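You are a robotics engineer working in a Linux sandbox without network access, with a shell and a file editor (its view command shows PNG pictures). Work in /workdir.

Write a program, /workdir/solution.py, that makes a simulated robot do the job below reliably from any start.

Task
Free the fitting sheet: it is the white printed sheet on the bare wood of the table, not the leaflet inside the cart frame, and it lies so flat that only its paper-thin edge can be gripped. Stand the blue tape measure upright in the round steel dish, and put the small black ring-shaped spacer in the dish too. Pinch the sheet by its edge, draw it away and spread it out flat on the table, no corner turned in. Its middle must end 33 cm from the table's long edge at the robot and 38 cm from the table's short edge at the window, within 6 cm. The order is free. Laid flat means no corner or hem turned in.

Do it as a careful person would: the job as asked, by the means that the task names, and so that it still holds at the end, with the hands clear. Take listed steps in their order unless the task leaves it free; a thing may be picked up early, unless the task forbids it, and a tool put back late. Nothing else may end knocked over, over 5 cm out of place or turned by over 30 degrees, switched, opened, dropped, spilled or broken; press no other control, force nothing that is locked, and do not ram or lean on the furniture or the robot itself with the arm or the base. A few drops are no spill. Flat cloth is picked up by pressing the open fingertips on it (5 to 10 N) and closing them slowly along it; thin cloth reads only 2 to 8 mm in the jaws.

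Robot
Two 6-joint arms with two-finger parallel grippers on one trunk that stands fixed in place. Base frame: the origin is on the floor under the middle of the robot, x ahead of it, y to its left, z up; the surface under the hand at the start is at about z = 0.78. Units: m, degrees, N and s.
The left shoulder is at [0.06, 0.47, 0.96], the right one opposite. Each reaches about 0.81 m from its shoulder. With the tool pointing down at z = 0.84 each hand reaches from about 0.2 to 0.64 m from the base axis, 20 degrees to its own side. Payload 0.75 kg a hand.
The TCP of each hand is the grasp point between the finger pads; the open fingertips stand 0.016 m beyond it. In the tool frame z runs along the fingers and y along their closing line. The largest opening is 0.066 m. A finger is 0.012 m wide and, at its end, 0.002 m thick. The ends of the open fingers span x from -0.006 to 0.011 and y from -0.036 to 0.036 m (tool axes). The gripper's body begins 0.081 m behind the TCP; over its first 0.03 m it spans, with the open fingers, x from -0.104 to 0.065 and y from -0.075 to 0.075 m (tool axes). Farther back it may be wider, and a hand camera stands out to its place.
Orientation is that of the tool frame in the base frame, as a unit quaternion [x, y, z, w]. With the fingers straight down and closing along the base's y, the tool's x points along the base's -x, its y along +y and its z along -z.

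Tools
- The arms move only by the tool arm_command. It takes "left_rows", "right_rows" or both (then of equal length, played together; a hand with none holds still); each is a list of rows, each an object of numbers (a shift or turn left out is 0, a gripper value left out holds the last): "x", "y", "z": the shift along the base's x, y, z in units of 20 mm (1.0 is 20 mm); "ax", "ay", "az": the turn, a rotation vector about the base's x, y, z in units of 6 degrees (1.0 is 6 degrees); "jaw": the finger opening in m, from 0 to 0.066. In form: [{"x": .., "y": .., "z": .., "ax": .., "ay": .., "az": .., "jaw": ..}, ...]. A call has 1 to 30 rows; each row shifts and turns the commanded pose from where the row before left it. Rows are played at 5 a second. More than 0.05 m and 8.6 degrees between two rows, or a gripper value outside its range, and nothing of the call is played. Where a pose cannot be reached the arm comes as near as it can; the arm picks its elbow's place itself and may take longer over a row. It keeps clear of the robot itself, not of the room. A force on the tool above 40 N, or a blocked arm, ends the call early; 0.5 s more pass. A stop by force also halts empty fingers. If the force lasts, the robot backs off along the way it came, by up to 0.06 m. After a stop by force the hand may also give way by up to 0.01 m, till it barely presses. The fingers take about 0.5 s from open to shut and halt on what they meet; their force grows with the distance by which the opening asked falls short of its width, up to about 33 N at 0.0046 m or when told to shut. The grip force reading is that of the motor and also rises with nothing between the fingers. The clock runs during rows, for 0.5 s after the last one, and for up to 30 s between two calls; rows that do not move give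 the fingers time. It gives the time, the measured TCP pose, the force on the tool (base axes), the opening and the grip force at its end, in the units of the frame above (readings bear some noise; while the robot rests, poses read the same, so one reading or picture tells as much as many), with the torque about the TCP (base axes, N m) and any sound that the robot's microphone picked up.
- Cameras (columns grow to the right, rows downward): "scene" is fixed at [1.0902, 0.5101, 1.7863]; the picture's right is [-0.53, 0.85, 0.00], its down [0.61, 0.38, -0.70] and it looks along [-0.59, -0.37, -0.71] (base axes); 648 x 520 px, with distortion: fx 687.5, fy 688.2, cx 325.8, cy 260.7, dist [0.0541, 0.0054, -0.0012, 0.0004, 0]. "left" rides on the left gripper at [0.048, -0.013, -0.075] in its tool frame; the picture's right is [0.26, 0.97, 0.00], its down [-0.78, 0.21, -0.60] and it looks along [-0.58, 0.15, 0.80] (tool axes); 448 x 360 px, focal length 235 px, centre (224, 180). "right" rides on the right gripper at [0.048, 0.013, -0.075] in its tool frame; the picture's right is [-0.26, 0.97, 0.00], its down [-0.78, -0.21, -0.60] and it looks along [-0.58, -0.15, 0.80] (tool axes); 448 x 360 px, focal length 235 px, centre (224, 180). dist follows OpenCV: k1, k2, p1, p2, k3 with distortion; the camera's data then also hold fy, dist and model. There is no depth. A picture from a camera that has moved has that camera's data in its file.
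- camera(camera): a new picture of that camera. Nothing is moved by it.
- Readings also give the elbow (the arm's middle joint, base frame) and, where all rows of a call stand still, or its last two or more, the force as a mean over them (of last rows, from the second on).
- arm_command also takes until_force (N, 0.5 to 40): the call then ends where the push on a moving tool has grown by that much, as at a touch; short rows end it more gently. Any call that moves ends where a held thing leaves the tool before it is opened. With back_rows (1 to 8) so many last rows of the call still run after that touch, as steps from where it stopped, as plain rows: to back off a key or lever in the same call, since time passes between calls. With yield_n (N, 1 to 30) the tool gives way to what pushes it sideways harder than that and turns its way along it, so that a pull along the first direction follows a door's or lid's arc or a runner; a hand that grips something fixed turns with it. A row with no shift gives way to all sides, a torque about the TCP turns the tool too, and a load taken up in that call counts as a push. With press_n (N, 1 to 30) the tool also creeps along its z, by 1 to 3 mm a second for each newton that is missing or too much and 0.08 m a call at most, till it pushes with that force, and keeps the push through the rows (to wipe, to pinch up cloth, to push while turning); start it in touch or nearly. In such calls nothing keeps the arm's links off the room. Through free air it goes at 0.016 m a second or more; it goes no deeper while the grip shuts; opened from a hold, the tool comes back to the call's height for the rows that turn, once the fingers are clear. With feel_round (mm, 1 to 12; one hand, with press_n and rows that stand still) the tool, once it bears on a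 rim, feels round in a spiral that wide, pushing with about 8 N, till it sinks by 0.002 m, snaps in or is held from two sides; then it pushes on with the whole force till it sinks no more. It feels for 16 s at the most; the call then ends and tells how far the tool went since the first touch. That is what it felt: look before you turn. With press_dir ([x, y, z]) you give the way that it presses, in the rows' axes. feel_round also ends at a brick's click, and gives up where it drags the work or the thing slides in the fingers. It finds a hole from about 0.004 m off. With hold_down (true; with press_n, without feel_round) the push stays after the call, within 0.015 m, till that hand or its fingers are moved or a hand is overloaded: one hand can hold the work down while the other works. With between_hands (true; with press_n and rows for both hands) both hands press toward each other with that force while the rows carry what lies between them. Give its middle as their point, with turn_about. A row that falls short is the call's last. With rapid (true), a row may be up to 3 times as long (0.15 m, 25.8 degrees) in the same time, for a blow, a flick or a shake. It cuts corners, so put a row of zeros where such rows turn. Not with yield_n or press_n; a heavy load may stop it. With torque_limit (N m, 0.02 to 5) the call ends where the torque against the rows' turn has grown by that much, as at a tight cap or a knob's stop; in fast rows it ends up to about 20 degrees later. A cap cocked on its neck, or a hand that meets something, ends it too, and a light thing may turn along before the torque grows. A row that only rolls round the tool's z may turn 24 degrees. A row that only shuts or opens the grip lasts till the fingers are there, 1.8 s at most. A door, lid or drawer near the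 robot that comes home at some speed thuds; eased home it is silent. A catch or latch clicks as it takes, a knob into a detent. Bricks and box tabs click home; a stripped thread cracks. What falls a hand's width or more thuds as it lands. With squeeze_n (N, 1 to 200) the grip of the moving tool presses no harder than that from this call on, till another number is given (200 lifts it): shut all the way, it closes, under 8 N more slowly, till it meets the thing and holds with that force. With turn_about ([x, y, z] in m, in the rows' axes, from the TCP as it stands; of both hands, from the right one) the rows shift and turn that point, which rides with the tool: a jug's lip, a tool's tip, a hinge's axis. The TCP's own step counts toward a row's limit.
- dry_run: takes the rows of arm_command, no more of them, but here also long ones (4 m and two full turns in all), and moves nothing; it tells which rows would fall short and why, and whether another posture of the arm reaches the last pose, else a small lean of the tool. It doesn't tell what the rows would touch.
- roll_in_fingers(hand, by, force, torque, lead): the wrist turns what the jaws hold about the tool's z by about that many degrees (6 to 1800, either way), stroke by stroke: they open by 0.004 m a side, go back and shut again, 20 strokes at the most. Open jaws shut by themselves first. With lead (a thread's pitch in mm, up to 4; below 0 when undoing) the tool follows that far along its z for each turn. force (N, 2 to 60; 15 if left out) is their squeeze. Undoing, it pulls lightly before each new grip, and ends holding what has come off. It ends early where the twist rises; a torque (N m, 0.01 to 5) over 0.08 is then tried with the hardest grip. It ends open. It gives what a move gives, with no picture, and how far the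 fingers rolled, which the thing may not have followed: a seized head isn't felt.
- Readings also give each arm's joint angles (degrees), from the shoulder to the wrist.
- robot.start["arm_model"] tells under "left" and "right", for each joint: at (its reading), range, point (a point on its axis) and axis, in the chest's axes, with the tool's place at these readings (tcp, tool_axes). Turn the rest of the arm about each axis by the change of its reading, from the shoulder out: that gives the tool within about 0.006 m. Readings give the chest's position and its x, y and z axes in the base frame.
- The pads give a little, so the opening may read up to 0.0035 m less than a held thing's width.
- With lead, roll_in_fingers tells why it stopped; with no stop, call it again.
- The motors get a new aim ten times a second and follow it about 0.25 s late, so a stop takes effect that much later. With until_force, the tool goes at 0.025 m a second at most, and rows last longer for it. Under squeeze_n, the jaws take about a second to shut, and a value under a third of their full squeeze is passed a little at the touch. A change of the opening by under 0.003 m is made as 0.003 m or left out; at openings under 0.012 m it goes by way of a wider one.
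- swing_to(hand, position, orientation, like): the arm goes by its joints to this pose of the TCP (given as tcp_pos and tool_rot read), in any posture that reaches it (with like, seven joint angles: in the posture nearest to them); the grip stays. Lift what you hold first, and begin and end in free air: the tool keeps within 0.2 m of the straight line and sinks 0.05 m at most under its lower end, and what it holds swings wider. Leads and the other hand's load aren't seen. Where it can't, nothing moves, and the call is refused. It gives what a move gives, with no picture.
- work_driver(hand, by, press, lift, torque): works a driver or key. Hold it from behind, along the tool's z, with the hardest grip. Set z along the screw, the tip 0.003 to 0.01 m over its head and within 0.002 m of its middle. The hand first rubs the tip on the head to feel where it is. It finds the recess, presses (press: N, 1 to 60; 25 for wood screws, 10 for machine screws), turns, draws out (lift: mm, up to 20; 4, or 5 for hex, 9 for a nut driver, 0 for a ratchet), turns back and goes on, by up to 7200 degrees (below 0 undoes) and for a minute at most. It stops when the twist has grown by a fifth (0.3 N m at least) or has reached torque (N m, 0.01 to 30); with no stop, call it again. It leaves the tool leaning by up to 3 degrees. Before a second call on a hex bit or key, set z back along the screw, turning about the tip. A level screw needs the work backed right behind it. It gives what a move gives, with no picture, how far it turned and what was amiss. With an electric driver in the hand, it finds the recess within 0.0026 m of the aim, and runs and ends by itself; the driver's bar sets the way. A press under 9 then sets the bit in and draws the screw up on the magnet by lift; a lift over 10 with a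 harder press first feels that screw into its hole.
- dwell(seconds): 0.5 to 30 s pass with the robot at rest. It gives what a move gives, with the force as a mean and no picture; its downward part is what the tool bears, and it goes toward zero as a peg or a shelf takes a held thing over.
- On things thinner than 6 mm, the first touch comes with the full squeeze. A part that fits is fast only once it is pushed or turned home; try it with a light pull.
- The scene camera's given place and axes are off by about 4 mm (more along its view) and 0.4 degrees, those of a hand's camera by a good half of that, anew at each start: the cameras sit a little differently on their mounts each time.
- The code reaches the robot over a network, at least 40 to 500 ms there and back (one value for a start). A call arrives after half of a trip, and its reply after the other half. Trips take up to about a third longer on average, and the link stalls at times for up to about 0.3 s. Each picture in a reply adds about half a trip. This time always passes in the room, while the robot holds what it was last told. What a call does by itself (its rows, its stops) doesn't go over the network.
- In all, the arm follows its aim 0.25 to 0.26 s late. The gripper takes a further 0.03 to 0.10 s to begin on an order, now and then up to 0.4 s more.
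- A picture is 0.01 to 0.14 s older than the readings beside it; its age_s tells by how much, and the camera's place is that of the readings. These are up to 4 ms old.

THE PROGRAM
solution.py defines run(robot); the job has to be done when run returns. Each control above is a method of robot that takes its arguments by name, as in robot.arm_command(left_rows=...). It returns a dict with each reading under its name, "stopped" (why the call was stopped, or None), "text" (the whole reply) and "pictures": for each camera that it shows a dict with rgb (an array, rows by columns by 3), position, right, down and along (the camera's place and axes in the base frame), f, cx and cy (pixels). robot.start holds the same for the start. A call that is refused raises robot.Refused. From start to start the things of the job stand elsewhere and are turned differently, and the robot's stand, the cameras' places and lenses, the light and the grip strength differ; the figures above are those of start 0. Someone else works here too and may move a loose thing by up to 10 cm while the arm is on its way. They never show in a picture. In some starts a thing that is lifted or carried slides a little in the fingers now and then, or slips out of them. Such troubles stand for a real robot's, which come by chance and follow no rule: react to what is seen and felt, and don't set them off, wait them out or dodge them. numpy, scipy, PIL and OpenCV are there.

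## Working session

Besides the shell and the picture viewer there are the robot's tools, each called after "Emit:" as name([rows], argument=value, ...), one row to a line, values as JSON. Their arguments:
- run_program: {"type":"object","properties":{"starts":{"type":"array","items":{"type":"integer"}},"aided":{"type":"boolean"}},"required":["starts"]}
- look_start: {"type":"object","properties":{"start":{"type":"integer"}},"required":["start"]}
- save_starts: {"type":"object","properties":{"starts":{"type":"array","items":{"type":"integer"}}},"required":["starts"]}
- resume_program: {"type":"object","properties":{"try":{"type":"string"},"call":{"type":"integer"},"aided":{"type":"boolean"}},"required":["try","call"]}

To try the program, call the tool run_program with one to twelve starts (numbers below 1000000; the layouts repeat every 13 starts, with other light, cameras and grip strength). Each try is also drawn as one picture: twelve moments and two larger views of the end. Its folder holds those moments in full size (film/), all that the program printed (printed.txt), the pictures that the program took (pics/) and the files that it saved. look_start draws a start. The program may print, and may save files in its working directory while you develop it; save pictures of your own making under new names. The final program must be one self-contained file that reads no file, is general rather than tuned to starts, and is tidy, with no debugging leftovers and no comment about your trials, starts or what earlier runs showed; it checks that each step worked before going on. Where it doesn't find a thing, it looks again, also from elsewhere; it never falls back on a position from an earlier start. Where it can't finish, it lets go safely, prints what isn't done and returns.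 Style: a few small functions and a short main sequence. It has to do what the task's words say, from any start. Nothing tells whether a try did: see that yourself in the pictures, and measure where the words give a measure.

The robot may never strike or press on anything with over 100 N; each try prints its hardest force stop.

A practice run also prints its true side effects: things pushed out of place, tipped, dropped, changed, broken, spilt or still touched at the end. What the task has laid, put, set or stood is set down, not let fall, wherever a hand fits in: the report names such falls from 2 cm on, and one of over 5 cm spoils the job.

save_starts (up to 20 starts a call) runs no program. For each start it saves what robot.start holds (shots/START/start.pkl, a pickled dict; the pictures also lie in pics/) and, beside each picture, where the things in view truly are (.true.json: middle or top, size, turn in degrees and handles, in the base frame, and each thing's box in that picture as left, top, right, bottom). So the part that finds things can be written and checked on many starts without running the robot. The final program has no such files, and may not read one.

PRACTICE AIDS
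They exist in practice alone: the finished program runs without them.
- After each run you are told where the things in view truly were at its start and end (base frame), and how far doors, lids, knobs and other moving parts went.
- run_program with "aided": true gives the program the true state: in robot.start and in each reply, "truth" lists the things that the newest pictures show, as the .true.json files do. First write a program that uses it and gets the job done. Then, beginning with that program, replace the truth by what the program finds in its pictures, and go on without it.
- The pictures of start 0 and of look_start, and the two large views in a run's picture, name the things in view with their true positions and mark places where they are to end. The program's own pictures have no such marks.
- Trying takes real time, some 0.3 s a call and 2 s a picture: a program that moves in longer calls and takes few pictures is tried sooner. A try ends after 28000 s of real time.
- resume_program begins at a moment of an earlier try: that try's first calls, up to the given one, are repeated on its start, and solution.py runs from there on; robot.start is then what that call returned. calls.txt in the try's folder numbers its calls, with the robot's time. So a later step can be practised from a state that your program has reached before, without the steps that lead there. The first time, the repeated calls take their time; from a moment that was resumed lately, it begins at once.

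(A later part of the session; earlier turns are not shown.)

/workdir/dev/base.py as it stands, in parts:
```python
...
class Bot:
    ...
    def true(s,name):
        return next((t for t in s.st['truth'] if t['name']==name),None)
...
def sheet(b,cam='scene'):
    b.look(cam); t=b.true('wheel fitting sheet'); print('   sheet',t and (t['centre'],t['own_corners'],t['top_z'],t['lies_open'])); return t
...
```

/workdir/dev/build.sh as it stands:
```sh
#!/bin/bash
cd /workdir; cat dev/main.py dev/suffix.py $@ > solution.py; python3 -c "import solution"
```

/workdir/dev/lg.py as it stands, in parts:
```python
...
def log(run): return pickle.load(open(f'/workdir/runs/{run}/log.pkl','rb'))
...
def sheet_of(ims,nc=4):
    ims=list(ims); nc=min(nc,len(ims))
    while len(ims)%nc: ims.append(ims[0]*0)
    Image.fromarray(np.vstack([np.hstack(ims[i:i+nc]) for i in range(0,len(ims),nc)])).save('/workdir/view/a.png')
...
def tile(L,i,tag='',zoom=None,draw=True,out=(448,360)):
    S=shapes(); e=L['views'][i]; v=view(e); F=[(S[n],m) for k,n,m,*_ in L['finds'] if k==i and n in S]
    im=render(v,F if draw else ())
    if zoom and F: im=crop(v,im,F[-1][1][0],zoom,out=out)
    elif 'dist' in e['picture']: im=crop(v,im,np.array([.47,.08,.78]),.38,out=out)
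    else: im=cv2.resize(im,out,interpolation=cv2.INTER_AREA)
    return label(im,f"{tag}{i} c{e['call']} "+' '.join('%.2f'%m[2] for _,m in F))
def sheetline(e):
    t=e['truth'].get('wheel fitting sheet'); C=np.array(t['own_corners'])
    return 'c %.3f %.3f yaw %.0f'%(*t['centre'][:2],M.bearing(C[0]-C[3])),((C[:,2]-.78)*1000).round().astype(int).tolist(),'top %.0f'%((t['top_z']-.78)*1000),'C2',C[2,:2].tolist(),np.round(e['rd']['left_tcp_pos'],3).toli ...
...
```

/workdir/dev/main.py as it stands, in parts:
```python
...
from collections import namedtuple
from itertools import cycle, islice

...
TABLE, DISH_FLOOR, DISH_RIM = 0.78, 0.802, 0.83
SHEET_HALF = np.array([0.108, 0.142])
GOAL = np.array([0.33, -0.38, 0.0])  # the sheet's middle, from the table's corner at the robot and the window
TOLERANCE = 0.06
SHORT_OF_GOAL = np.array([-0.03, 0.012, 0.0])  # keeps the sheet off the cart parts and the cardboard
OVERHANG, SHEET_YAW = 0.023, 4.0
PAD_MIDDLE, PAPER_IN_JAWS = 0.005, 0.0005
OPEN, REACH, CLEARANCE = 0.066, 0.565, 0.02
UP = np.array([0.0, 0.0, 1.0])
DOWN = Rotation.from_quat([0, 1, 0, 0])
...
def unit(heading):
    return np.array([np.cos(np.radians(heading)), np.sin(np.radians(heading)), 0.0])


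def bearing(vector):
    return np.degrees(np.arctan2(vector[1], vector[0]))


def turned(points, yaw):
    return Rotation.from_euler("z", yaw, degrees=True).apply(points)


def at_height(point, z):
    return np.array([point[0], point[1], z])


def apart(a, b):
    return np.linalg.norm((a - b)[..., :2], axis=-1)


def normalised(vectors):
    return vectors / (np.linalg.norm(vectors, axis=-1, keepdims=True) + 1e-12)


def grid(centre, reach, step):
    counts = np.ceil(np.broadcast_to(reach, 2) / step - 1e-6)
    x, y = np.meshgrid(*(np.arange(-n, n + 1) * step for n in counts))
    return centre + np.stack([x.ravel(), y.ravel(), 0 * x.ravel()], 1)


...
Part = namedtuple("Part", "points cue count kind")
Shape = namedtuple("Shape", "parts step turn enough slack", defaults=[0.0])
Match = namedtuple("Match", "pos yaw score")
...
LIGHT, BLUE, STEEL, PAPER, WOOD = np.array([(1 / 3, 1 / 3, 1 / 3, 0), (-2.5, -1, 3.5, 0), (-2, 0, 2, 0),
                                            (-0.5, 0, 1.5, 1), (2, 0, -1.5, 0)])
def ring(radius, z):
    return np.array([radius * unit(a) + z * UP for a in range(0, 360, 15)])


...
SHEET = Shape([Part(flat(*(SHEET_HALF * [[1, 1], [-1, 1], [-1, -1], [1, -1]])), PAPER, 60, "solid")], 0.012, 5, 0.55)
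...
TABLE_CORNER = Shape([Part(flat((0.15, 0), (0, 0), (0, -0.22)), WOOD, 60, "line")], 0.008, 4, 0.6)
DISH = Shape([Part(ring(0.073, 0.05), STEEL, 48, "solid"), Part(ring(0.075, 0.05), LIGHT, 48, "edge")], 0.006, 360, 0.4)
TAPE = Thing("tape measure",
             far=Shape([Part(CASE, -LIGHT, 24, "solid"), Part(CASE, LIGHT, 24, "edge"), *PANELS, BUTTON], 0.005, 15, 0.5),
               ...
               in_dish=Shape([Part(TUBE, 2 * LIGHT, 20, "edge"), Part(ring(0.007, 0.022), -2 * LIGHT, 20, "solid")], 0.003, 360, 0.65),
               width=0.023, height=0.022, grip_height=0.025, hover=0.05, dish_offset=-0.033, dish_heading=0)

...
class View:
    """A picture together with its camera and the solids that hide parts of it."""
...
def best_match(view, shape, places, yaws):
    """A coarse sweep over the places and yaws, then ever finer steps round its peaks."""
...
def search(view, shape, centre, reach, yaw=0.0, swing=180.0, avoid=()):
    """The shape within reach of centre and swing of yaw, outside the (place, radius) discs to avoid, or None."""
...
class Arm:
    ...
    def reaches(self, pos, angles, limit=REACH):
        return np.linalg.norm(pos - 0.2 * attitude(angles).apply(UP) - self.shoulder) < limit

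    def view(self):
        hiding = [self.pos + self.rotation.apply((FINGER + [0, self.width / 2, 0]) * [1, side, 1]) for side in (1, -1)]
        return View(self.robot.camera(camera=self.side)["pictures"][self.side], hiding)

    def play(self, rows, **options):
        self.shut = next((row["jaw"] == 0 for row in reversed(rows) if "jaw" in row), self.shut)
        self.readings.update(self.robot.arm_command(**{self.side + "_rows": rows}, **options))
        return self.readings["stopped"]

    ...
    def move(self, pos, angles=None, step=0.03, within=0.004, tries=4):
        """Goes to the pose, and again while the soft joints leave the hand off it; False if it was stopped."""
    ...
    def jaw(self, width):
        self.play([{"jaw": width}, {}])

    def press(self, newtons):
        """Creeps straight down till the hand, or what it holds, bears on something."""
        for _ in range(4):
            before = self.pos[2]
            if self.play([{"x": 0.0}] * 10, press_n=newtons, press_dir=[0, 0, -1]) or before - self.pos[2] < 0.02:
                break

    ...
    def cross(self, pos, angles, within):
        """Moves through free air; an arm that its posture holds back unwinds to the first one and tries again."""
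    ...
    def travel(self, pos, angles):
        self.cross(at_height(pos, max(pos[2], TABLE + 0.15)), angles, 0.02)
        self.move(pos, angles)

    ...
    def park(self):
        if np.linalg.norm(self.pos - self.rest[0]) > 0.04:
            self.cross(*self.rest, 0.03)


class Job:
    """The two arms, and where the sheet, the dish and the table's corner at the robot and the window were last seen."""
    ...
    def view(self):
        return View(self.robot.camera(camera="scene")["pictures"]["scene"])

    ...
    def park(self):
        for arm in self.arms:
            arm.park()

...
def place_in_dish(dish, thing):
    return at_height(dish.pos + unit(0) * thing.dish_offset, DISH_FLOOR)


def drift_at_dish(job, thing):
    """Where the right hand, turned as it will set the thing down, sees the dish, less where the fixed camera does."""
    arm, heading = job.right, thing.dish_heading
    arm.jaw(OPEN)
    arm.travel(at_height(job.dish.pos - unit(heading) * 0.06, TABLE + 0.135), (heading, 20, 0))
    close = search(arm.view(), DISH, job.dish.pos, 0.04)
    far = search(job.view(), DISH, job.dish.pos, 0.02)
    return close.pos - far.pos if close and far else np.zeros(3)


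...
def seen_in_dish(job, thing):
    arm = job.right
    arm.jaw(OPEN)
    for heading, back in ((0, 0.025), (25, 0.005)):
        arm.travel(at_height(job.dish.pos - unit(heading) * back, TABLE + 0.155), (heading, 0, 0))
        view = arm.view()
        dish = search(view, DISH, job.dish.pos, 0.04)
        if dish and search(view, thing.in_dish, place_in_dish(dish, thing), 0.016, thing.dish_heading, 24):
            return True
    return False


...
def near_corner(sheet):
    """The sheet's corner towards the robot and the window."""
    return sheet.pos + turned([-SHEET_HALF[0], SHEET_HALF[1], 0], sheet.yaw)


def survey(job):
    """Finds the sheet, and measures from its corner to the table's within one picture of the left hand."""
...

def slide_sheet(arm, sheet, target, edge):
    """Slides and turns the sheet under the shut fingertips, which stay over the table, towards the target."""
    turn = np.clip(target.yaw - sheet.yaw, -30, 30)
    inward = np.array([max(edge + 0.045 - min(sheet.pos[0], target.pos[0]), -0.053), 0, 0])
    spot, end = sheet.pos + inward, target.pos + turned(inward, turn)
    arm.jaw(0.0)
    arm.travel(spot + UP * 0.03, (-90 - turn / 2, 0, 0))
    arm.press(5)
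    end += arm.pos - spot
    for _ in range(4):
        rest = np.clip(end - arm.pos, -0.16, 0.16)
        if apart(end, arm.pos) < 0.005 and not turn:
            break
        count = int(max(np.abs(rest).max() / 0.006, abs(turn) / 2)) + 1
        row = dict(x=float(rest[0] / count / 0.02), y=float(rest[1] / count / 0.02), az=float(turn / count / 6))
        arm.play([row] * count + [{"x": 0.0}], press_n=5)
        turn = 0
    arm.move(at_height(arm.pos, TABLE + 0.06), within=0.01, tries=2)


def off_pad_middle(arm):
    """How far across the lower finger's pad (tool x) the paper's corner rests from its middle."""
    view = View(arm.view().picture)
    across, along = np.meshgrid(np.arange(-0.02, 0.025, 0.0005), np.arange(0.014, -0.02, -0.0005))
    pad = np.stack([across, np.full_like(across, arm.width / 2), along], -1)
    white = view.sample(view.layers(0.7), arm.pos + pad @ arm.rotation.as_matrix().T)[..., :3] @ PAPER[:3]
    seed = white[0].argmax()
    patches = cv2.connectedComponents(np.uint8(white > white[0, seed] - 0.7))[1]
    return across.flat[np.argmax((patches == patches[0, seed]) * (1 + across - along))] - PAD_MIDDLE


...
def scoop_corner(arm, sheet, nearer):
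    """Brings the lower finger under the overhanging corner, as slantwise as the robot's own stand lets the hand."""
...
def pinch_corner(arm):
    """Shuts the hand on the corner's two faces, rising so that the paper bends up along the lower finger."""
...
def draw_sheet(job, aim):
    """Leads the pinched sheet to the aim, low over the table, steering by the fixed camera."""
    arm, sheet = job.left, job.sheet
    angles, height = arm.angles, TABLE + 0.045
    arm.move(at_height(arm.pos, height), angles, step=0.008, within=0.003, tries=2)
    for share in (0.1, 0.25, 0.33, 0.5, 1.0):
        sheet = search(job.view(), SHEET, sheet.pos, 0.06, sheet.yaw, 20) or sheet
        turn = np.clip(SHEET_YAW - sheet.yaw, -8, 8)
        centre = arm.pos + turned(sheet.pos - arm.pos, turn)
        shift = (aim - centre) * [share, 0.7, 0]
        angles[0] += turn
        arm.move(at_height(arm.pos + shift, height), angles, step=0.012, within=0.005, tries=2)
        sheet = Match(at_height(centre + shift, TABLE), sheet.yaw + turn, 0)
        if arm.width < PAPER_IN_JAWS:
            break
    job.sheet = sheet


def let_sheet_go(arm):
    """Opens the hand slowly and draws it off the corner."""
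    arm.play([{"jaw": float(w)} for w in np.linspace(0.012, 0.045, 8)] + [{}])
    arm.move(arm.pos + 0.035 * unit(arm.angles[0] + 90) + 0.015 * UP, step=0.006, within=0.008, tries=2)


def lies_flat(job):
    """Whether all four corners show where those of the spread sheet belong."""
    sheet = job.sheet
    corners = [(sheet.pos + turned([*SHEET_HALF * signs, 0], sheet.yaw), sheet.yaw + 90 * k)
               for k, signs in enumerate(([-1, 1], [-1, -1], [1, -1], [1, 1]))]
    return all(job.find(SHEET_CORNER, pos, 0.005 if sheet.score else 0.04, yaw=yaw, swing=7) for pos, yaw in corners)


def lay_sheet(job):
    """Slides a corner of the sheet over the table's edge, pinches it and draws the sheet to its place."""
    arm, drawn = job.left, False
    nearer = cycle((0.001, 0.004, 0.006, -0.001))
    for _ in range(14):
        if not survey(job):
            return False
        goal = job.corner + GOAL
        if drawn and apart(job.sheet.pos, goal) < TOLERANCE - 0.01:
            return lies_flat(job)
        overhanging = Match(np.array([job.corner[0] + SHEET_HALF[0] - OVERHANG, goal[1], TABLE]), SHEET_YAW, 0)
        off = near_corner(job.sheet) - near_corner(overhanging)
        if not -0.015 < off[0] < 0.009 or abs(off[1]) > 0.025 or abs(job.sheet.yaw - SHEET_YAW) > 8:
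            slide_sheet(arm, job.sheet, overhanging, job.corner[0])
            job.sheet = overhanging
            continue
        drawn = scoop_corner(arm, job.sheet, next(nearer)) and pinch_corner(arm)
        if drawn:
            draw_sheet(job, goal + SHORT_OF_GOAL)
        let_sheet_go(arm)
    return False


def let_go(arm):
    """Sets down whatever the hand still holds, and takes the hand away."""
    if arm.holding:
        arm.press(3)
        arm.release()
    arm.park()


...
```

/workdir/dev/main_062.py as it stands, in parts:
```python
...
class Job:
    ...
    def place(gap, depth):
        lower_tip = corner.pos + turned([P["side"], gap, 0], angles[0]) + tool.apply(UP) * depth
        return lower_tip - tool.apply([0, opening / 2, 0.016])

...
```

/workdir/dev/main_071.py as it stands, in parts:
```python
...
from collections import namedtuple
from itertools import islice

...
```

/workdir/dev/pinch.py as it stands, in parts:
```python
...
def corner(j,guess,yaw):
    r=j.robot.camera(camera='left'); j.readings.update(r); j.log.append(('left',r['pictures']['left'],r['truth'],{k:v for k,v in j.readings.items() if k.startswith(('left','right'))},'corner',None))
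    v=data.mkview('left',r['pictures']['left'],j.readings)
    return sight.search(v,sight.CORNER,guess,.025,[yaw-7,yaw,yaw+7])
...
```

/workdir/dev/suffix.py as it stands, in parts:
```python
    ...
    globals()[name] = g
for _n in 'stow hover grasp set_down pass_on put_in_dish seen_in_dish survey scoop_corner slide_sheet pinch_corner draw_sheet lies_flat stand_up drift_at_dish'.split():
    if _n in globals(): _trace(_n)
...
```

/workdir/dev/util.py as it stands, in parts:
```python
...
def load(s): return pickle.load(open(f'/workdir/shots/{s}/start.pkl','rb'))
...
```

View /workdir/view/a.png

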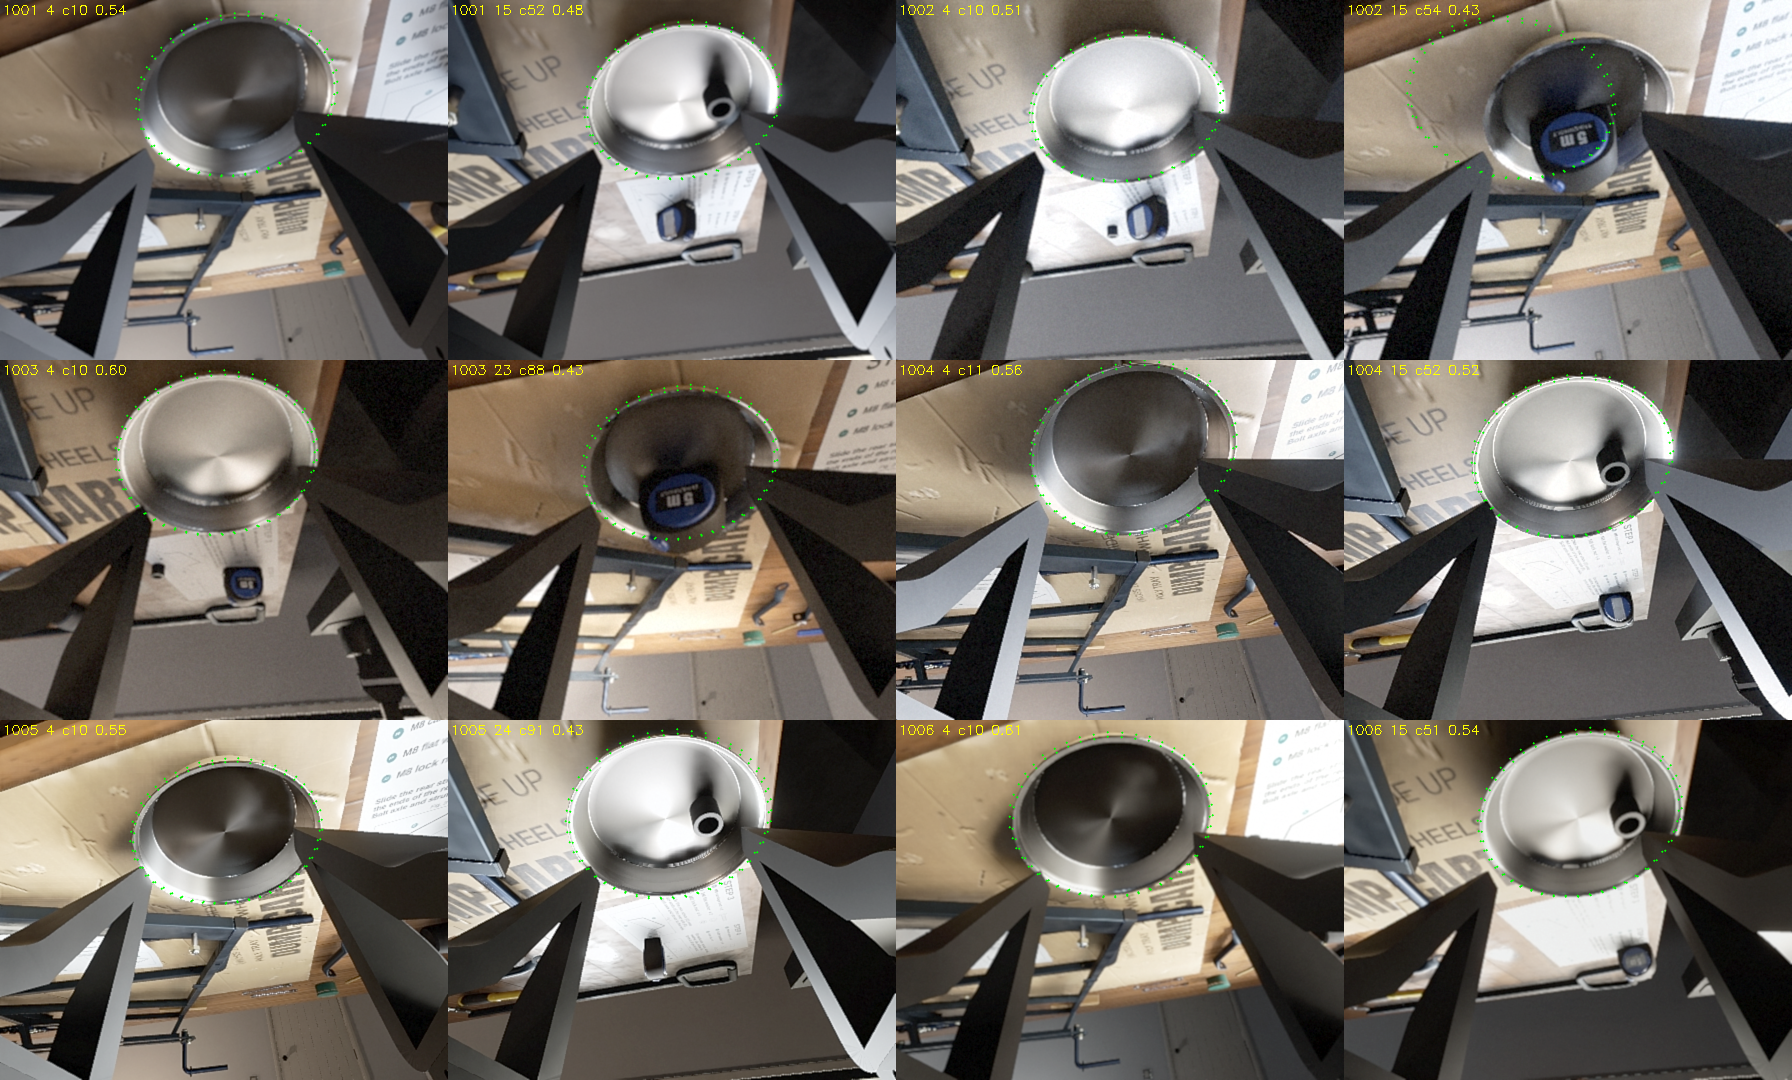

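```bash
cd /workdir && python3 - <<'E'
import sys; sys.path.insert(0,'/workdir/dev')
from lg import *
from main import Rotation
hd=lambda c,s='left':np.round((Rotation.from_quat(c['rd'][s+'_tool_rot'])*M.DOWN.inv()).as_euler('ZYX',degrees=True),1)
L=log('073_start1001'); last=None
for c in L['calls'][:180]:
    if c['k']!='arm_command': continue
    s=sheetline(c)[0]
    if s!=last and c['n']<138: print(c['n'],c['by'][1:4],s)
    last=s
    if 'slide_sheet' in c['by']: print(c['n'],c['by'][1],s,hd(c),c['rd']['left_wrist_torque'])
E
cat > dev/t24.py <<'E'
import sys,glob,os,pickle; sys.path.insert(0,'/workdir/dev')
from lg import *
D=[]
for r in sorted(os.listdir('/workdir/runs')):
    if r[:3] not in ('069','071','072','073'): continue
    L=log(r)
    for i,e in enumerate(L['views']):
        if e['by'] in('drift_at_dish','seen_in_dish') and 'dist' not in e['picture'] and e['truth'].get('steel parts dish'):
            if D and D[-1][0]==r and np.allclose(D[-1][2]['picture']['position'],e['picture']['position'],atol=.002) and D[-1][1]>i-2: continue
            D.append((r,i,e))
pickle.dump(D,open('/tmp/dish.pkl','wb')); print(len(D))
E
python3 dev/t24.py
```

```text
1 ['glide', 'move', 'cross'] c 0.415 0.135 yaw 4
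27 ['glide', 'move', 'grasp'] c 0.416 0.136 yaw 3
28 ['jaw', 'grasp', 'g'] c 0.422 0.143 yaw -11
90 ['jaw', 'release', 'stow'] c 0.421 0.143 yaw -11
138 jaw c 0.421 0.143 yaw -11 [11.7 19.6  0.5] [0.11, 0.25, -0.03]
142 press c 0.422 0.142 yaw -11 [-97.3  -0.7   0.6] [-0.27, -0.12, 0.02]
143 slide_sheet c 0.377 0.131 yaw -8 [-82.6  -0.6   1.2] [0.28, 0.26, 0.05]
144 slide_sheet c 0.370 0.130 yaw -8 [-82.7  -0.8   1.2] [0.31, 0.26, 0.08]
145 glide c 0.363 0.133 yaw -8 [-83.    2.   -0.5] [-0.25, -0.26, -0.07]
146 glide c 0.363 0.133 yaw -8 [-83.1  -0.7   0.9] [-0.24, -0.27, -0.03]
154 jaw c 0.363 0.133 yaw -8 [-1.1 20.3 -0.4] [0.09, 0.34, 0.0]
158 press c 0.364 0.132 yaw -8 [-96.   -0.2   0.4] [-0.25, -0.14, 0.01]
159 slide_sheet c 0.367 0.130 yaw -7 [-84.7  -0.2   0.3] [-0.3, -0.18, -0.01]
160 glide c 0.366 0.131 yaw -7 [-84.6   2.   -1. ] [-0.29, -0.21, 0.0]
161 glide c 0.366 0.131 yaw -7 [-84.6  -0.    0.3] [-0.32, -0.19, -0.02]
169 jaw c 0.366 0.131 yaw -7 [-1.3 20.4  0.1] [-0.07, -0.42, 0.03]
173 press c 0.367 0.130 yaw -7 [-95.1  -0.5   0.6] [-0.29, -0.11, 0.01]
174 slide_sheet c 0.367 0.130 yaw -7 [-84.9  -0.5   0.5] [-0.23, -0.18, -0.09]
175 glide c 0.366 0.131 yaw -7 [-84.9   1.8  -0.9] [-0.31, -0.19, -0.01]
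176 glide c 0.366 0.131 yaw -7 [-84.7  -0.4   0.6] [-0.29, -0.27, -0.03]
84
```

```bash
cd /workdir && cat > dev/t25.py <<'E'
import sys; sys.path.insert(0,'/workdir/dev')
from lg import *
for r in sys.argv[1:]:
    L=log(r); C=[c for c in L['calls'] if c['k']=='arm_command']; out=[]
    for i,c in enumerate(C):
        if c['by'][1:3]!=['jaw','grasp']: continue
        side='left' if 'left_rows' in c['rows'] else 'right'; w=c['rd'][side+'_grip_width']
        F=[(n,m) for k,n,m,*_ in L['finds'] if L['views'][k]['call']<c['n'] and '@close' in n][-3:]
        if F[-1][0][0]!='s': continue
        a,b=[np.array(q['truth']['wheel fitting sheet']['own_corners']) for q in (C[i-2],c)]
        out.append('%s z%.0f m%s w%.0f sh%.0f'%(side[0],(c['rd'][side+'_tcp_pos'][2]-.78)*1000,'/'.join('%.0f'%((m[0][2]-.78)*1000) for _,m in F),w*1000,np.abs(a-b).max()*1000))
    print(r,' | '.join(out))
E
python3 dev/t25.py $(ls runs | grep -E '^07[123]'); tail -12 runs/073_start1005/events.txt; ls runs/073_start1005/film; python3 - <<'E'
import sys; sys.path.insert(0,'/workdir/dev')
from lg import *
L=log('073_start1005'); ims=[]
for i,e in list(enumerate(L['views']))[-12:]:
    if e['by'] in ('survey','look_around'): ims.append(tile(L,i,draw=False,out=(672,540)))
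sheet_of(ims[:3],3)
E
```

```text
071_start110 r z15 m-11/-10/-10 w21 sh0
071_start111 l z27 m2/4/2 w21 sh0 | r z15 m-11/-10/-9 w23 sh0 | r z15 m-12/-8/-8 w21 sh0
071_start113 l z26 m1/0/0 w21 sh0 | r z19 m-8/-6/-6 w23 sh0
071_start114 l z29 m4/8/2 w21 sh0 | r z23 m-3/-1/-2 w22 sh0
071_start116 l z26 m-1/-0/1 w21 sh0 | r z25 m2/4/1 w23 sh0
072_start104 r z18 m-6/-5/-5 w22 sh1
072_start110 r z15 m-11/-11/-11 w22 sh1
072_start111 l z26 m2/2/1 w21 sh0 | r z16 m-11/-10/-9 w23 sh0
072_start113 l z26 m1/0/-1 w23 sh0 | r z18 m-7/-6/-5 w21 sh16
072_start116 l z25 m-1/1/0 w22 sh3 | r z25 m1/3/1 w21 sh0
073_start1001 r z17 m-11/-10/-9 w22 sh45
073_start1002 l z25 m0/1/0 w21 sh0 | r z24 m-1/1/2 w23 sh1
073_start1003 l z23 m-5/-4/-2 w22 sh2 | r z24 m-2/-1/-1 w21 sh0
073_start1004 r z24 m-2/-3/-1 w23 sh0
073_start1005 l z37 m12/10/11 w23 sh0 | r z21 m-7/-6/-5 w21 sh0
073_start1006 r z22 m-5/-3/-3 w21 sh0
230 280 <draw_sheet None
233 286 >survey
236 292 see 61 SHEET [0.585, 0.216] 3 0.86 
240 299 see 62 SHEET_CORNER [0.495, 0.288] 7 0.78 
240 299 see 62 TABLE_CORNER [0.309, 0.545] -2 0.73 
240 299 <survey True
240 299 >lies_flat
242 303 see 63 SHEET_CORNER [0.464, 0.357] 2 0.88 
243 303 see 64 SHEET_CORNER [0.486, 0.066] 96 0.8 
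244 303 see 65 SHEET_CORNER [0.703, 0.077] 183 0.92 
245 303 see 66 SHEET_CORNER [0.686, 0.364] 273 0.86 
245 303 <lies_flat True
00_0s.png
01_17s.png
02_35s.png
03_59s.png
04_109s.png
05_127s.png
06_171s.png
07_211s.png
08_262s.png
09_276s.png
10_304s.png
11_305s.png
```

View /workdir/view/a.png

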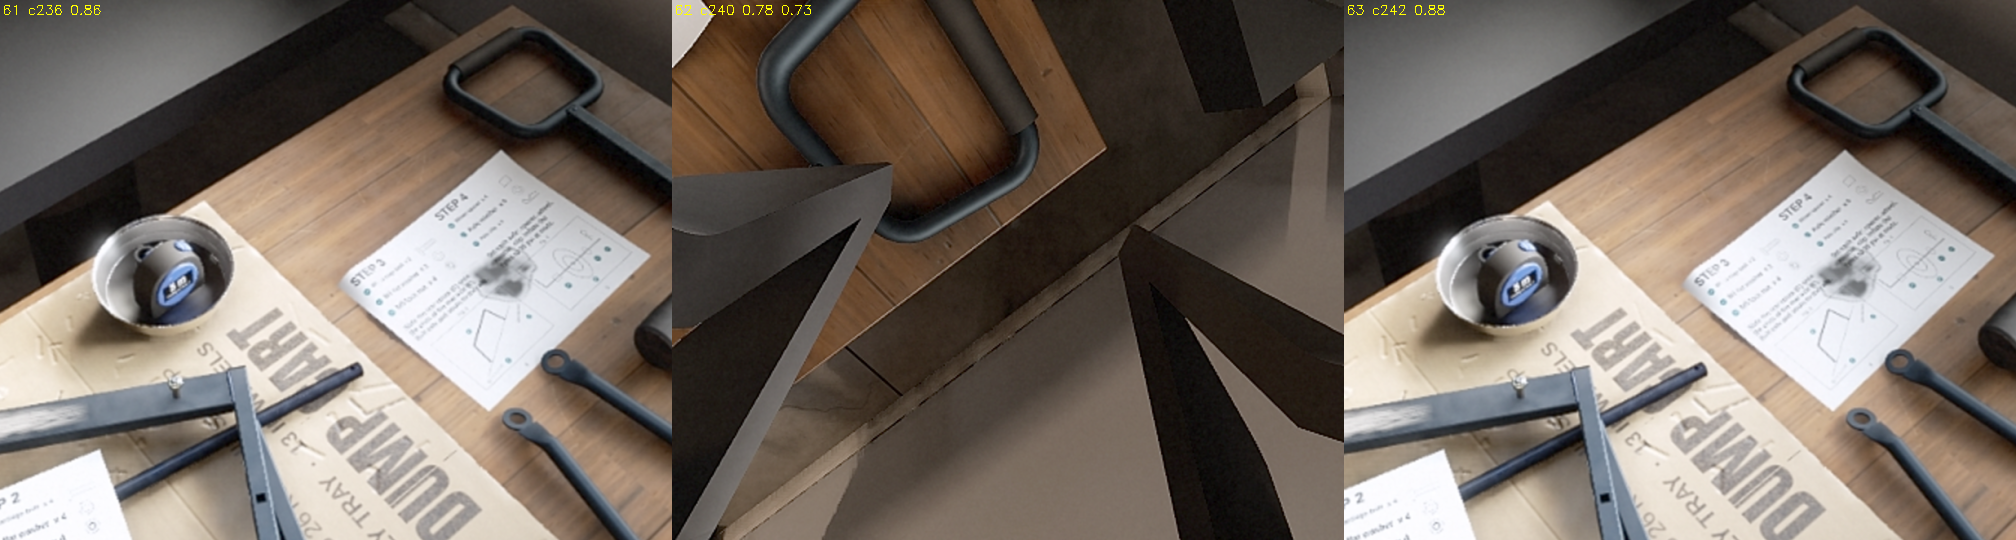

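```bash
cd /workdir && cat > dev/t26.py <<'E'
import sys; sys.path.insert(0,'/workdir/dev')
from lg import *
for r in sys.argv[1:]:
    L=log(r); C=[c for c in L['calls'] if c['k']=='arm_command']
    idx=[i for i,c in enumerate(C) if 'draw_sheet' in c['by']]
    if not idx: continue
    i0=idx[0]
    while 'pinch_corner' in C[i0-1]['by']: i0-=1
    z=lambda c:'%.0f(%.0f)'%((c['truth']['wheel fitting sheet']['own_corners'][2][2]-.78)*1000,(c['rd']['left_tcp_pos'][2]-.78)*1000)
    print(r,'pinch',*[z(c) for c in C[i0:idx[0]] if 'glide' not in c['by']],'draw',*[z(C[i]) for i in idx[::2]],'go',*[z(c) for c in C[idx[-1]+1:idx[-1]+5]],'end',z(C[-1]),'w',C[idx[-1]]['rd']['left_grip_width'])
E
python3 dev/t26.py $(ls runs | grep -E '^0(69|7[23])'); cat dev/sx.py | head -40; grep -n '' runs/073_start1005/calls.txt | sed -n '208,236p' | cut -c1-150
```

```text
069_start104 pinch 11(18) 31(35) 44(46) 52(51) draw 54(53) 42(41) 44(45) 36(44) 55(53) 43(41) 47(46) 44(45) go 26(44) 0(50) 0(59) 0(145) end 0(278) w 0.0015
069_start109 pinch 4(18) 27(35) 45(47) 53(51) draw 53(53) 44(43) 45(45) 47(43) go 30(45) 0(49) 0(60) 0(146) end 0(278) w 0.0016
069_start110 pinch 9(17) 33(35) 49(47) 56(51) draw 59(53) 47(42) 50(45) 46(44) go 2(44) 2(45) 2(59) 2(145) end 2(283) w 0.0014
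072_start104 pinch 5(18) 25(36) 38(47) 45(51) draw 46(52) 37(43) 39(44) 38(43) go 5(44) 5(49) 5(59) 5(147) end 5(268) w 0.0015
072_start110 pinch 7(17) 29(35) 45(47) 51(50) draw 54(54) 43(43) 46(45) 46(46) go 26(44) 0(48) 0(59) 0(145) end 0(268) w 0.0014
072_start111 pinch 10(17) 31(35) 44(46) 51(50) draw 55(53) 43(42) 45(44) 42(43) go 27(46) 0(50) 0(61) 0(147) end 0(265) w 0.0015
072_start113 pinch 5(16) 28(33) 43(45) 52(49) draw 54(52) 44(42) 46(44) 45(42) go 0(42) 0(48) 0(56) 0(145) end 0(271) w 0.0013
072_start116 pinch 6(17) 28(35) 40(46) 46(50) draw 49(52) 39(42) 41(44) 42(45) go 0(44) 0(47) 0(59) 0(146) end 0(266) w 0.0014
073_start1002 pinch 7(17) 26(34) 39(45) 45(48) draw 47(50) 40(43) 41(44) 40(44) go 19(43) 0(48) 0(58) 0(145) end 0(264) w 0.0016
073_start1003 pinch 2(17) 23(35) 39(47) 44(49) draw 45(51) 36(42) 38(45) 36(44) go 0(45) 0(49) 0(58) 0(146) end 0(270) w 0.0018
073_start1004 pinch 4(16) 23(32) 36(43) 44(47) draw 51(54) 40(43) 40(43) go 21(44) 0(49) 0(59) 0(145) end 0(261) w 0.0015
073_start1005 pinch 11(19) 30(37) 41(48) 48(52) draw 48(52) 39(42) 41(46) 38(45) go 16(43) 13(49) 13(56) 13(146) end 13(266) w 0.0014
073_start1006 pinch 3(17) 25(34) 42(46) 49(50) draw 51(52) 43(44) 45(45) 45(44) go 28(44) 0(47) 0(60) 0(147) end 0(268) w 0.0015

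def _test(robot):
    job=Job(robot); arm=job.left; arm.readings.update(robot.dwell(seconds=.5))
    arm.move(arm.pos+[.03,0,.05],within=.01)
    def rows(pos,angles):
        t=(attitude(angles)*arm.rotation.inv()).as_rotvec(degrees=True)
        return [dict(ax=t[0]/6,ay=t[1]/6,az=t[2]/6),dict(zip('xy',(pos-arm.pos)[:2]/.02)),dict(z=(pos-arm.pos)[2]/.02)]
    out=[]; first=True
    for head,lean,roll in ((32,0,-32),(24,0,-32),(16,0,-32),(32,-10,-32),(32,-20,-32),(32,0,-24),(24,-10,-32),(32,10,-32)):
        line=''
        for x in np.arange(.20,.271,.01):
            r=robot.dry_run(left_rows=[{k:float(v) for k,v in q.items()} for q in rows(np.array([x,.256,.794]),(head,lean,roll))])
            if first: print(r['text'][:700],list(r)); first=False
            out.append((head,lean,roll,x,r['text']))
    _pk.dump(out,open('dry.pkl','wb'))
208:208 257.6 s arm_command
209:209 258.6 s arm_command
210:210 260.3 s arm_command
211:211 260.6 s camera
212:212 262.4 s arm_command
213:213 262.6 s camera
214:214 263.9 s arm_command
215:215 264.1 s camera
216:216 265.7 s arm_command
217:217 267.4 s arm_command
218:218 268.4 s arm_command
219:219 269.5 s arm_command
220:220 269.7 s camera
221:221 271.1 s arm_command
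222:222 272.0 s arm_command
223:223 272.2 s camera
224:224 273.9 s arm_command
225:225 274.2 s camera
226:226 275.9 s arm_command
227:227 276.1 s camera
228:228 278.1 s arm_command
229:229 278.3 s camera
230:230 280.4 s arm_command
231:231 283.2 s arm_command
232:232 285.3 s arm_command
233:233 286.4 s arm_command
234:234 287.9 s arm_command
235:235 291.7 s arm_command
236:236 291.9 s camera
```

```bash
cd /workdir && cat > dev/t27.py <<'E'
import sys,pickle; sys.path.insert(0,'/workdir/dev')
from lg import *
from main import *
D=pickle.load(open('/tmp/dish.pkl','rb'))
V={'now':DISH,
 'slack':DISH._replace(slack=.016),
 'floor':Shape([Part(ring(0.073,0.05),STEEL,48,'solid'),Part(ring(0.075,0.05),LIGHT,48,'edge'),Part(ring(0.056,0.022),2*LIGHT,32,'edge')],.004,360,.4,.016),
 'strong':Shape([Part(ring(0.074,0.05),STEEL,48,'solid'),Part(ring(0.074,0.05),2*LIGHT,48,'edge')],.004,360,.4,.016),
 'steel':Shape([Part(ring(0.074,0.05),STEEL,64,'solid')],.004,360,.4,.016),
}
R={}
for name,sh in V.items():
    if len(sys.argv)>1 and name not in sys.argv[1:]: continue
    rows=[]
    for r,i,e in D:
        v=view(e); t=at_height(e['truth']['steel parts dish']['centre'],TABLE)
        m=best_match(v,sh,grid(t+[.003,.001,0],.04,sh.step),np.zeros(1))
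        P=grid(t,.07,sh.step); P=P[apart(P,m.pos)>.035]; n=best_match(v,sh,P,np.zeros(1))
        rows.append([*(m.pos-t)*1000,m.score,n.score if apart(n.pos,m.pos)>.02 else 0])
    rows=np.array(rows); R[name]=rows
    print(name,'err pct',np.percentile(np.hypot(rows[:,0],rows[:,1]),[50,90,100]).round(),'z',np.percentile(rows[:,2],[0,10,50,90,100]).round(),'score',np.percentile(rows[:,3],[0,10,50]).round(2),'rival',np.percentile(rows[:,4],[50,90,100]).round(2),'margin',np.sort(rows[:,3]-rows[:,4])[:4].round(2))
pickle.dump(R,open('/tmp/dishR.pkl','wb'))
E
time python3 dev/t27.py
```

```text
now err pct [ 6. 16. 22.] z [0. 0. 0. 0. 0.] score [0.43 0.52 0.61] rival [0.33 0.36 0.44] margin [-0.    0.01  0.12  0.16]
slack err pct [ 7. 16. 19.] z [-4. -1.  1.  4.  7.] score [0.48 0.55 0.64] rival [0.35 0.38 0.44] margin [0.09 0.1  0.17 0.19]
floor err pct [ 7. 16. 19.] z [-6. -2.  2.  5.  8.] score [0.46 0.52 0.57] rival [0.39 0.43 0.46] margin [0.06 0.09 0.11 0.11]
strong err pct [ 7. 17. 19.] z [-4. -2.  2.  4.  7.] score [0.55 0.62 0.71] rival [0.41 0.44 0.5 ] margin [0.11 0.14 0.21 0.22]
steel err pct [ 7. 17. 19.] z [-3. -2.  2.  5.  7.] score [0.38 0.53 0.68] rival [0.27 0.31 0.36] margin [0.2  0.23 0.24 0.24]
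real	1m17.170s
user	1m9.925s
sys	0m7.313s
```

```bash
cd /workdir && sed -i "s/^ 'steel':/ 'mix':Shape([Part(ring(0.074,0.05),STEEL,64,'solid'),Part(ring(0.074,0.05),2*LIGHT,32,'edge')],.004,360,.4,.016),\n 'mix5':Shape([Part(ring(0.074,0.05),STEEL,64,'solid'),Part(ring(0.074,0.05),2*LIGHT,32,'edge')],.005,360,.4,.01),\n 'steel':/" dev/t27.py && (python3 dev/t27.py mix mix5 &) ; cat > dev/t28.py <<'E'
import sys,pickle,glob,json; sys.path.insert(0,'/workdir/dev')
from lg import *
from main import *
V={'now':DISH,'mix5':Shape([Part(ring(0.074,0.05),STEEL,64,'solid'),Part(ring(0.074,0.05),2*LIGHT,32,'edge')],.005,360,.4,0),'mix5s':Shape([Part(ring(0.074,0.05),STEEL,64,'solid'),Part(ring(0.074,0.05),2*LIGHT,32,'edge')],.005,360,.4,0.01)}
for name,sh in V.items():
    rows=[]
    for f in sorted(glob.glob('/workdir/shots/*/start.pkl'))[::2]:
        s=pickle.load(open(f,'rb')); v=View(s['pictures']['scene']); T=json.load(open(glob.glob(f[:-9]+'pics/*scene*true.json')[0]))
        T=T if isinstance(T,list) else T['things']
        t=[q for q in T if q['name']=='steel parts dish']
        if not t: continue
        t=at_height(t[0]['centre'],TABLE); P=grid(np.array([.47,-.1,TABLE]),np.array([.2,.25]),sh.step)
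        m=best_match(v,sh,P,np.zeros(1)); n=best_match(v,sh,P[apart(P,t)>.04],np.zeros(1))
        rows.append([*(m.pos-t)*1000,m.score,n.score if apart(n.pos,t)>.02 else 0])
    rows=np.array(rows)
    print(name,len(rows),'err pct',np.percentile(np.hypot(rows[:,0],rows[:,1]),[50,90,100]).round(),'score',np.percentile(rows[:,3],[0,10,50]).round(2),'rival',np.percentile(rows[:,4],[50,90,100]).round(2),'margin',np.sort(rows[:,3]-rows[:,4])[:4].round(2))
E
python3 dev/t28.py
```

```text
mix err pct [ 7. 17. 19.] z [-4. -2.  2.  5.  8.] score [0.49 0.59 0.7 ] rival [0.35 0.38 0.44] margin [0.15 0.19 0.2  0.22]
mix5 err pct [ 7. 17. 19.] z [-4. -1.  1.  5.  7.] score [0.49 0.59 0.7 ] rival [0.34 0.38 0.44] margin [0.15 0.19 0.2  0.21]
now 40 err pct [ 6. 13. 18.] score [0.54 0.59 0.64] rival [0.4  0.45 0.49] margin [0.06 0.11 0.16 0.18]
mix5 40 err pct [ 7. 14. 19.] score [0.49 0.61 0.68] rival [0.4  0.46 0.49] margin [0.07 0.1  0.15 0.17]
mix5s 40 err pct [ 8. 16. 23.] score [0.51 0.62 0.69] rival [0.41 0.46 0.5 ] margin [0.07 0.12 0.16 0.18]
```

```bash
cd /workdir/dev && python3 - <<'E'
s=open('main.py').read()
def rep(a,b,n=1):
    global s
    assert s.count(a)==n,(a,s.count(a))
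    s=s.replace(a,b)
def between(a,b,new):
    global s
    i=s.index(a); j=s.index(b,i); s=s[:i]+new+s[j:]
rep('''DISH = Shape([Part(ring(0.073, 0.05), STEEL, 48, "solid"), Part(ring(0.075, 0.05), LIGHT, 48, "edge")], 0.006, 360, 0.4)
''','''DISH = Shape([Part(ring(0.074, 0.05), STEEL, 64, "solid"), Part(ring(0.074, 0.05), 2 * LIGHT, 32, "edge")], 0.005, 360, 0.45)
DISH_CLOSE = DISH._replace(slack=0.01)
''')
rep('search(arm.view(), DISH, job.dish.pos, 0.04)','search(arm.view(), DISH_CLOSE, job.dish.pos, 0.04)')
rep('dish = search(view, DISH, job.dish.pos, 0.04)','dish = search(view, DISH_CLOSE, job.dish.pos, 0.04)')
rep('return close.pos - far.pos if','return at_height(close.pos - far.pos, 0) if')
rep('return at_height(dish.pos + unit(0) * thing.dish_offset, DISH_FLOOR)','return dish.pos + [thing.dish_offset, 0, DISH_FLOOR - TABLE]')
rep('grip_height=0.025','grip_height=0.028')
between('def slide_sheet(','def off_pad_middle','''def drag_stroke(arm, sheet, target, edge):
    """From where to where a fingertip over the table drags the sheet so that it both shifts and turns to the target."""
    spots = grid(np.zeros(3), SHEET_HALF - 0.055, 0.01)
    levers = turned(spots, sheet.yaw)
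    starts, ends = sheet.pos + levers, target.pos + turned(spots, target.yaw)
    turns = np.degrees(np.cross(levers, ends - starts)[:, 2] / (SHEET_DRAG_RADIUS ** 2 + (levers ** 2).sum(1)))
    possible = [min(a[0], b[0]) > edge + 0.043 and arm.reaches(a + UP * 0.02, (0, 0, 0)) for a, b in zip(starts, ends)]
    pulling = levers @ normalised(target.pos - sheet.pos)
    best = np.argmax(1000 * np.array(possible) - abs(sheet.yaw + turns - target.yaw) + 30 * pulling)
    return starts[best], ends[best]


def slide_sheet(arm, sheet, target, edge):
    """Presses the shut fingertips on the sheet and slides it to the target."""
    start, end = drag_stroke(arm, sheet, target, edge)
    turn = np.clip(target.yaw - sheet.yaw, -30, 30)
    arm.jaw(0.0)
    arm.travel(start + UP * 0.03, (-90 - turn / 2, 0, 0))
    arm.press(5)
    end += arm.pos - start
    for _ in range(4):
        rest = np.clip(end - arm.pos, -0.16, 0.16)
        if apart(end, arm.pos) < 0.005:
            break
        count = int(max(np.abs(rest).max() / 0.006, abs(turn) / 2)) + 1
        row = dict(x=float(rest[0] / count / 0.02), y=float(rest[1] / count / 0.02), az=float(turn / count / 6))
        arm.play([row] * count + [{"x": 0.0}], press_n=5)
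        turn = 0
    arm.move(at_height(arm.pos, TABLE + 0.06), within=0.01, tries=2)


def bring_to_edge(job):
    """Slides the sheet till its near corner stands out over the table's edge, in line with the goal."""
    for _ in range(8):
        if not survey(job):
            return False
        target = Match(job.corner + [SHEET_HALF[0] - OVERHANG, GOAL[1], 0], SHEET_YAW, 0)
        off = near_corner(job.sheet) - near_corner(target)
        if -0.015 < off[0] < 0.009 and abs(off[1]) < 0.025 and -7 < job.sheet.yaw - SHEET_YAW < 10:
            return True
        if apart(job.sheet.pos, target.pos) < 0.025:  # too short a stroke to steer by, so it takes a run-up
            target = target._replace(pos=target.pos + [0.055, 0, 0])
        slide_sheet(job.left, job.sheet, target, job.corner[0])
        job.sheet = target
    return False


''')
between('def lay_sheet(','def let_go','''def lay_sheet(job):
    """Slides a corner of the sheet over the table's edge, pinches it and draws the sheet to its place."""
    for nearer in (0.001, 0.004, 0.006, -0.001) * 2:
        if not bring_to_edge(job):
            return False
        goal = job.corner + GOAL
        if scoop_corner(job.left, job.sheet, nearer) and pinch_corner(job.left):
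            draw_sheet(job, goal + SHORT_OF_GOAL)
        let_sheet_go(job.left)
        job.park()
        job.sheet = search(job.view(), SHEET, job.sheet.pos, 0.15, swing=45) or job.sheet
        if apart(job.sheet.pos, goal) < TOLERANCE - 0.01:
            return lies_flat(job)
    return False


''')
rep('import cycle, islice','import islice')
rep('OVERHANG, SHEET_YAW = 0.023, 4.0','OVERHANG, SHEET_YAW, SHEET_DRAG_RADIUS = 0.023, 4.0, 0.096')
rep('TABLE + 0.045\n    arm.move(at_height(arm.pos, height), angles, step=0.008, within=0.003, tries=2)\n','TABLE + DRAW_HEIGHT\n')
rep('PAD_MIDDLE, PAPER_IN_JAWS = 0.005, 0.0005','PAD_MIDDLE, PAPER_IN_JAWS, DRAW_HEIGHT = 0.005, 0.0005, 0.054')
open('main.py','w').write(s)
E
sed -i 's/stand_up drift/bring_to_edge stand_up drift/' suffix.py
cat > rs.py <<'E'

def _job(robot, s=0.0):
    job=Job(robot); job.left.readings.update(robot.dwell(seconds=.5))
    job.left.home=[[0.262,0.1248,1.0886],[0.002,1.0,0.005,-0.003],[59.6,8.9,0.0,73.2,0.1,98.6,59.4]]
    job.right.home=[[0.3344,-0.1167,1.0409],[-0.001,1.0,-0.005,-0.004],[52.2,18.2,0.0,69.0,0.0,93.6,52.0]]
    job.corner=np.array([.28,.52+s,TABLE]); job.dish=Match(np.array([.38,-.14+s,TABLE]),0,1)
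    t=_S['truth'].get('wheel fitting sheet'); C=np.array(t['own_corners'])
    job.sheet=Match(at_height(t['centre'],TABLE),bearing(C[0]-C[3]),1)
    return job
def _z(tag):
    t=_S['truth']['wheel fitting sheet']; print(tag,t['centre'][:2],((np.array(t['own_corners'])[:,2]-.78)*1000).round(),round((t['top_z']-.78)*1000))
E
cat > r1.py <<'E'
def _test(robot):
    job=_job(robot,.05); draw_sheet(job,job.corner+GOAL+SHORT_OF_GOAL); _z('drawn'); let_sheet_go(job.left); job.park(); job.view(); _z('free')
    c=np.array(_S['truth']['wheel fitting sheet']['own_corners'][2])
    job.left.jaw(0.0); job.left.travel(at_height(c+[.012,-.012,0],TABLE+.045),(-90,0,0)); job.left.press(5); job.view(); _z('pressed'); job.park(); job.view(); _z('after')
E
./build.sh dev/rs.py dev/r1.py
```

```text
(no output)
```

Emit:
resume_program(try="073_start1005", call=218, aided=true)

```text
start 1005: the program ran to its end; ended at 310 s after 28 calls; force stops 0; side effects: none; picture: runs/074_start1005/film.png
truly, at the start (base frame, m): tape measure middle [0.485, 0.204, 0.814], turned 78.0 degrees; parts dish top [0.38, -0.09, 0.802], turned 90.0 degrees; wheel spacer middle [0.473, 0.061, 0.791], turned 145.0 degrees; wheel fitting sheet middle [0.415, 0.185, 0.78], its own corners [[0.533, 0.051, 0.78], [0.513, 0.334, 0.78], [0.297, 0.319, 0.78], [0.317, 0.036, 0.78]], 100% lying open; assembly table right end top [0.61, 0.19, 0.78], turned 90.0 degrees; steel parts dish middle [0.38, -0.09, 0.809], turned 90.0 degrees; lock nut middle [0.512, -0.168, 0.849], turned 90.0 degrees
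truly, at the end (base frame, m): tape measure middle [0.394, -0.093, 0.836], turned 93.0 degrees; wheel spacer middle [0.347, -0.091, 0.813], turned 69.0 degrees; wheel fitting sheet middle [0.577, 0.198, 0.781], its own corners [[0.711, 0.08, 0.78], [0.655, 0.359, 0.78], [0.443, 0.316, 0.78], [0.499, 0.04, 0.78]], 100% lying open; assembly table right end top [0.61, 0.19, 0.78], turned 90.0 degrees; steel parts dish middle [0.38, -0.09, 0.809], turned 90.0 degrees; lock nut middle [0.512, -0.168, 0.849], turned 90.0 degrees
drawn [0.581, 0.197] [ 0. 29. 44.  0.] 44
free [0.58, 0.195] [0. 0. 0. 0.] 10
pressed [0.581, 0.195] [0. 0. 0. 0.] 10
after [0.577, 0.198] [0. 0. 0. 0.] 10
dra stops 0
```

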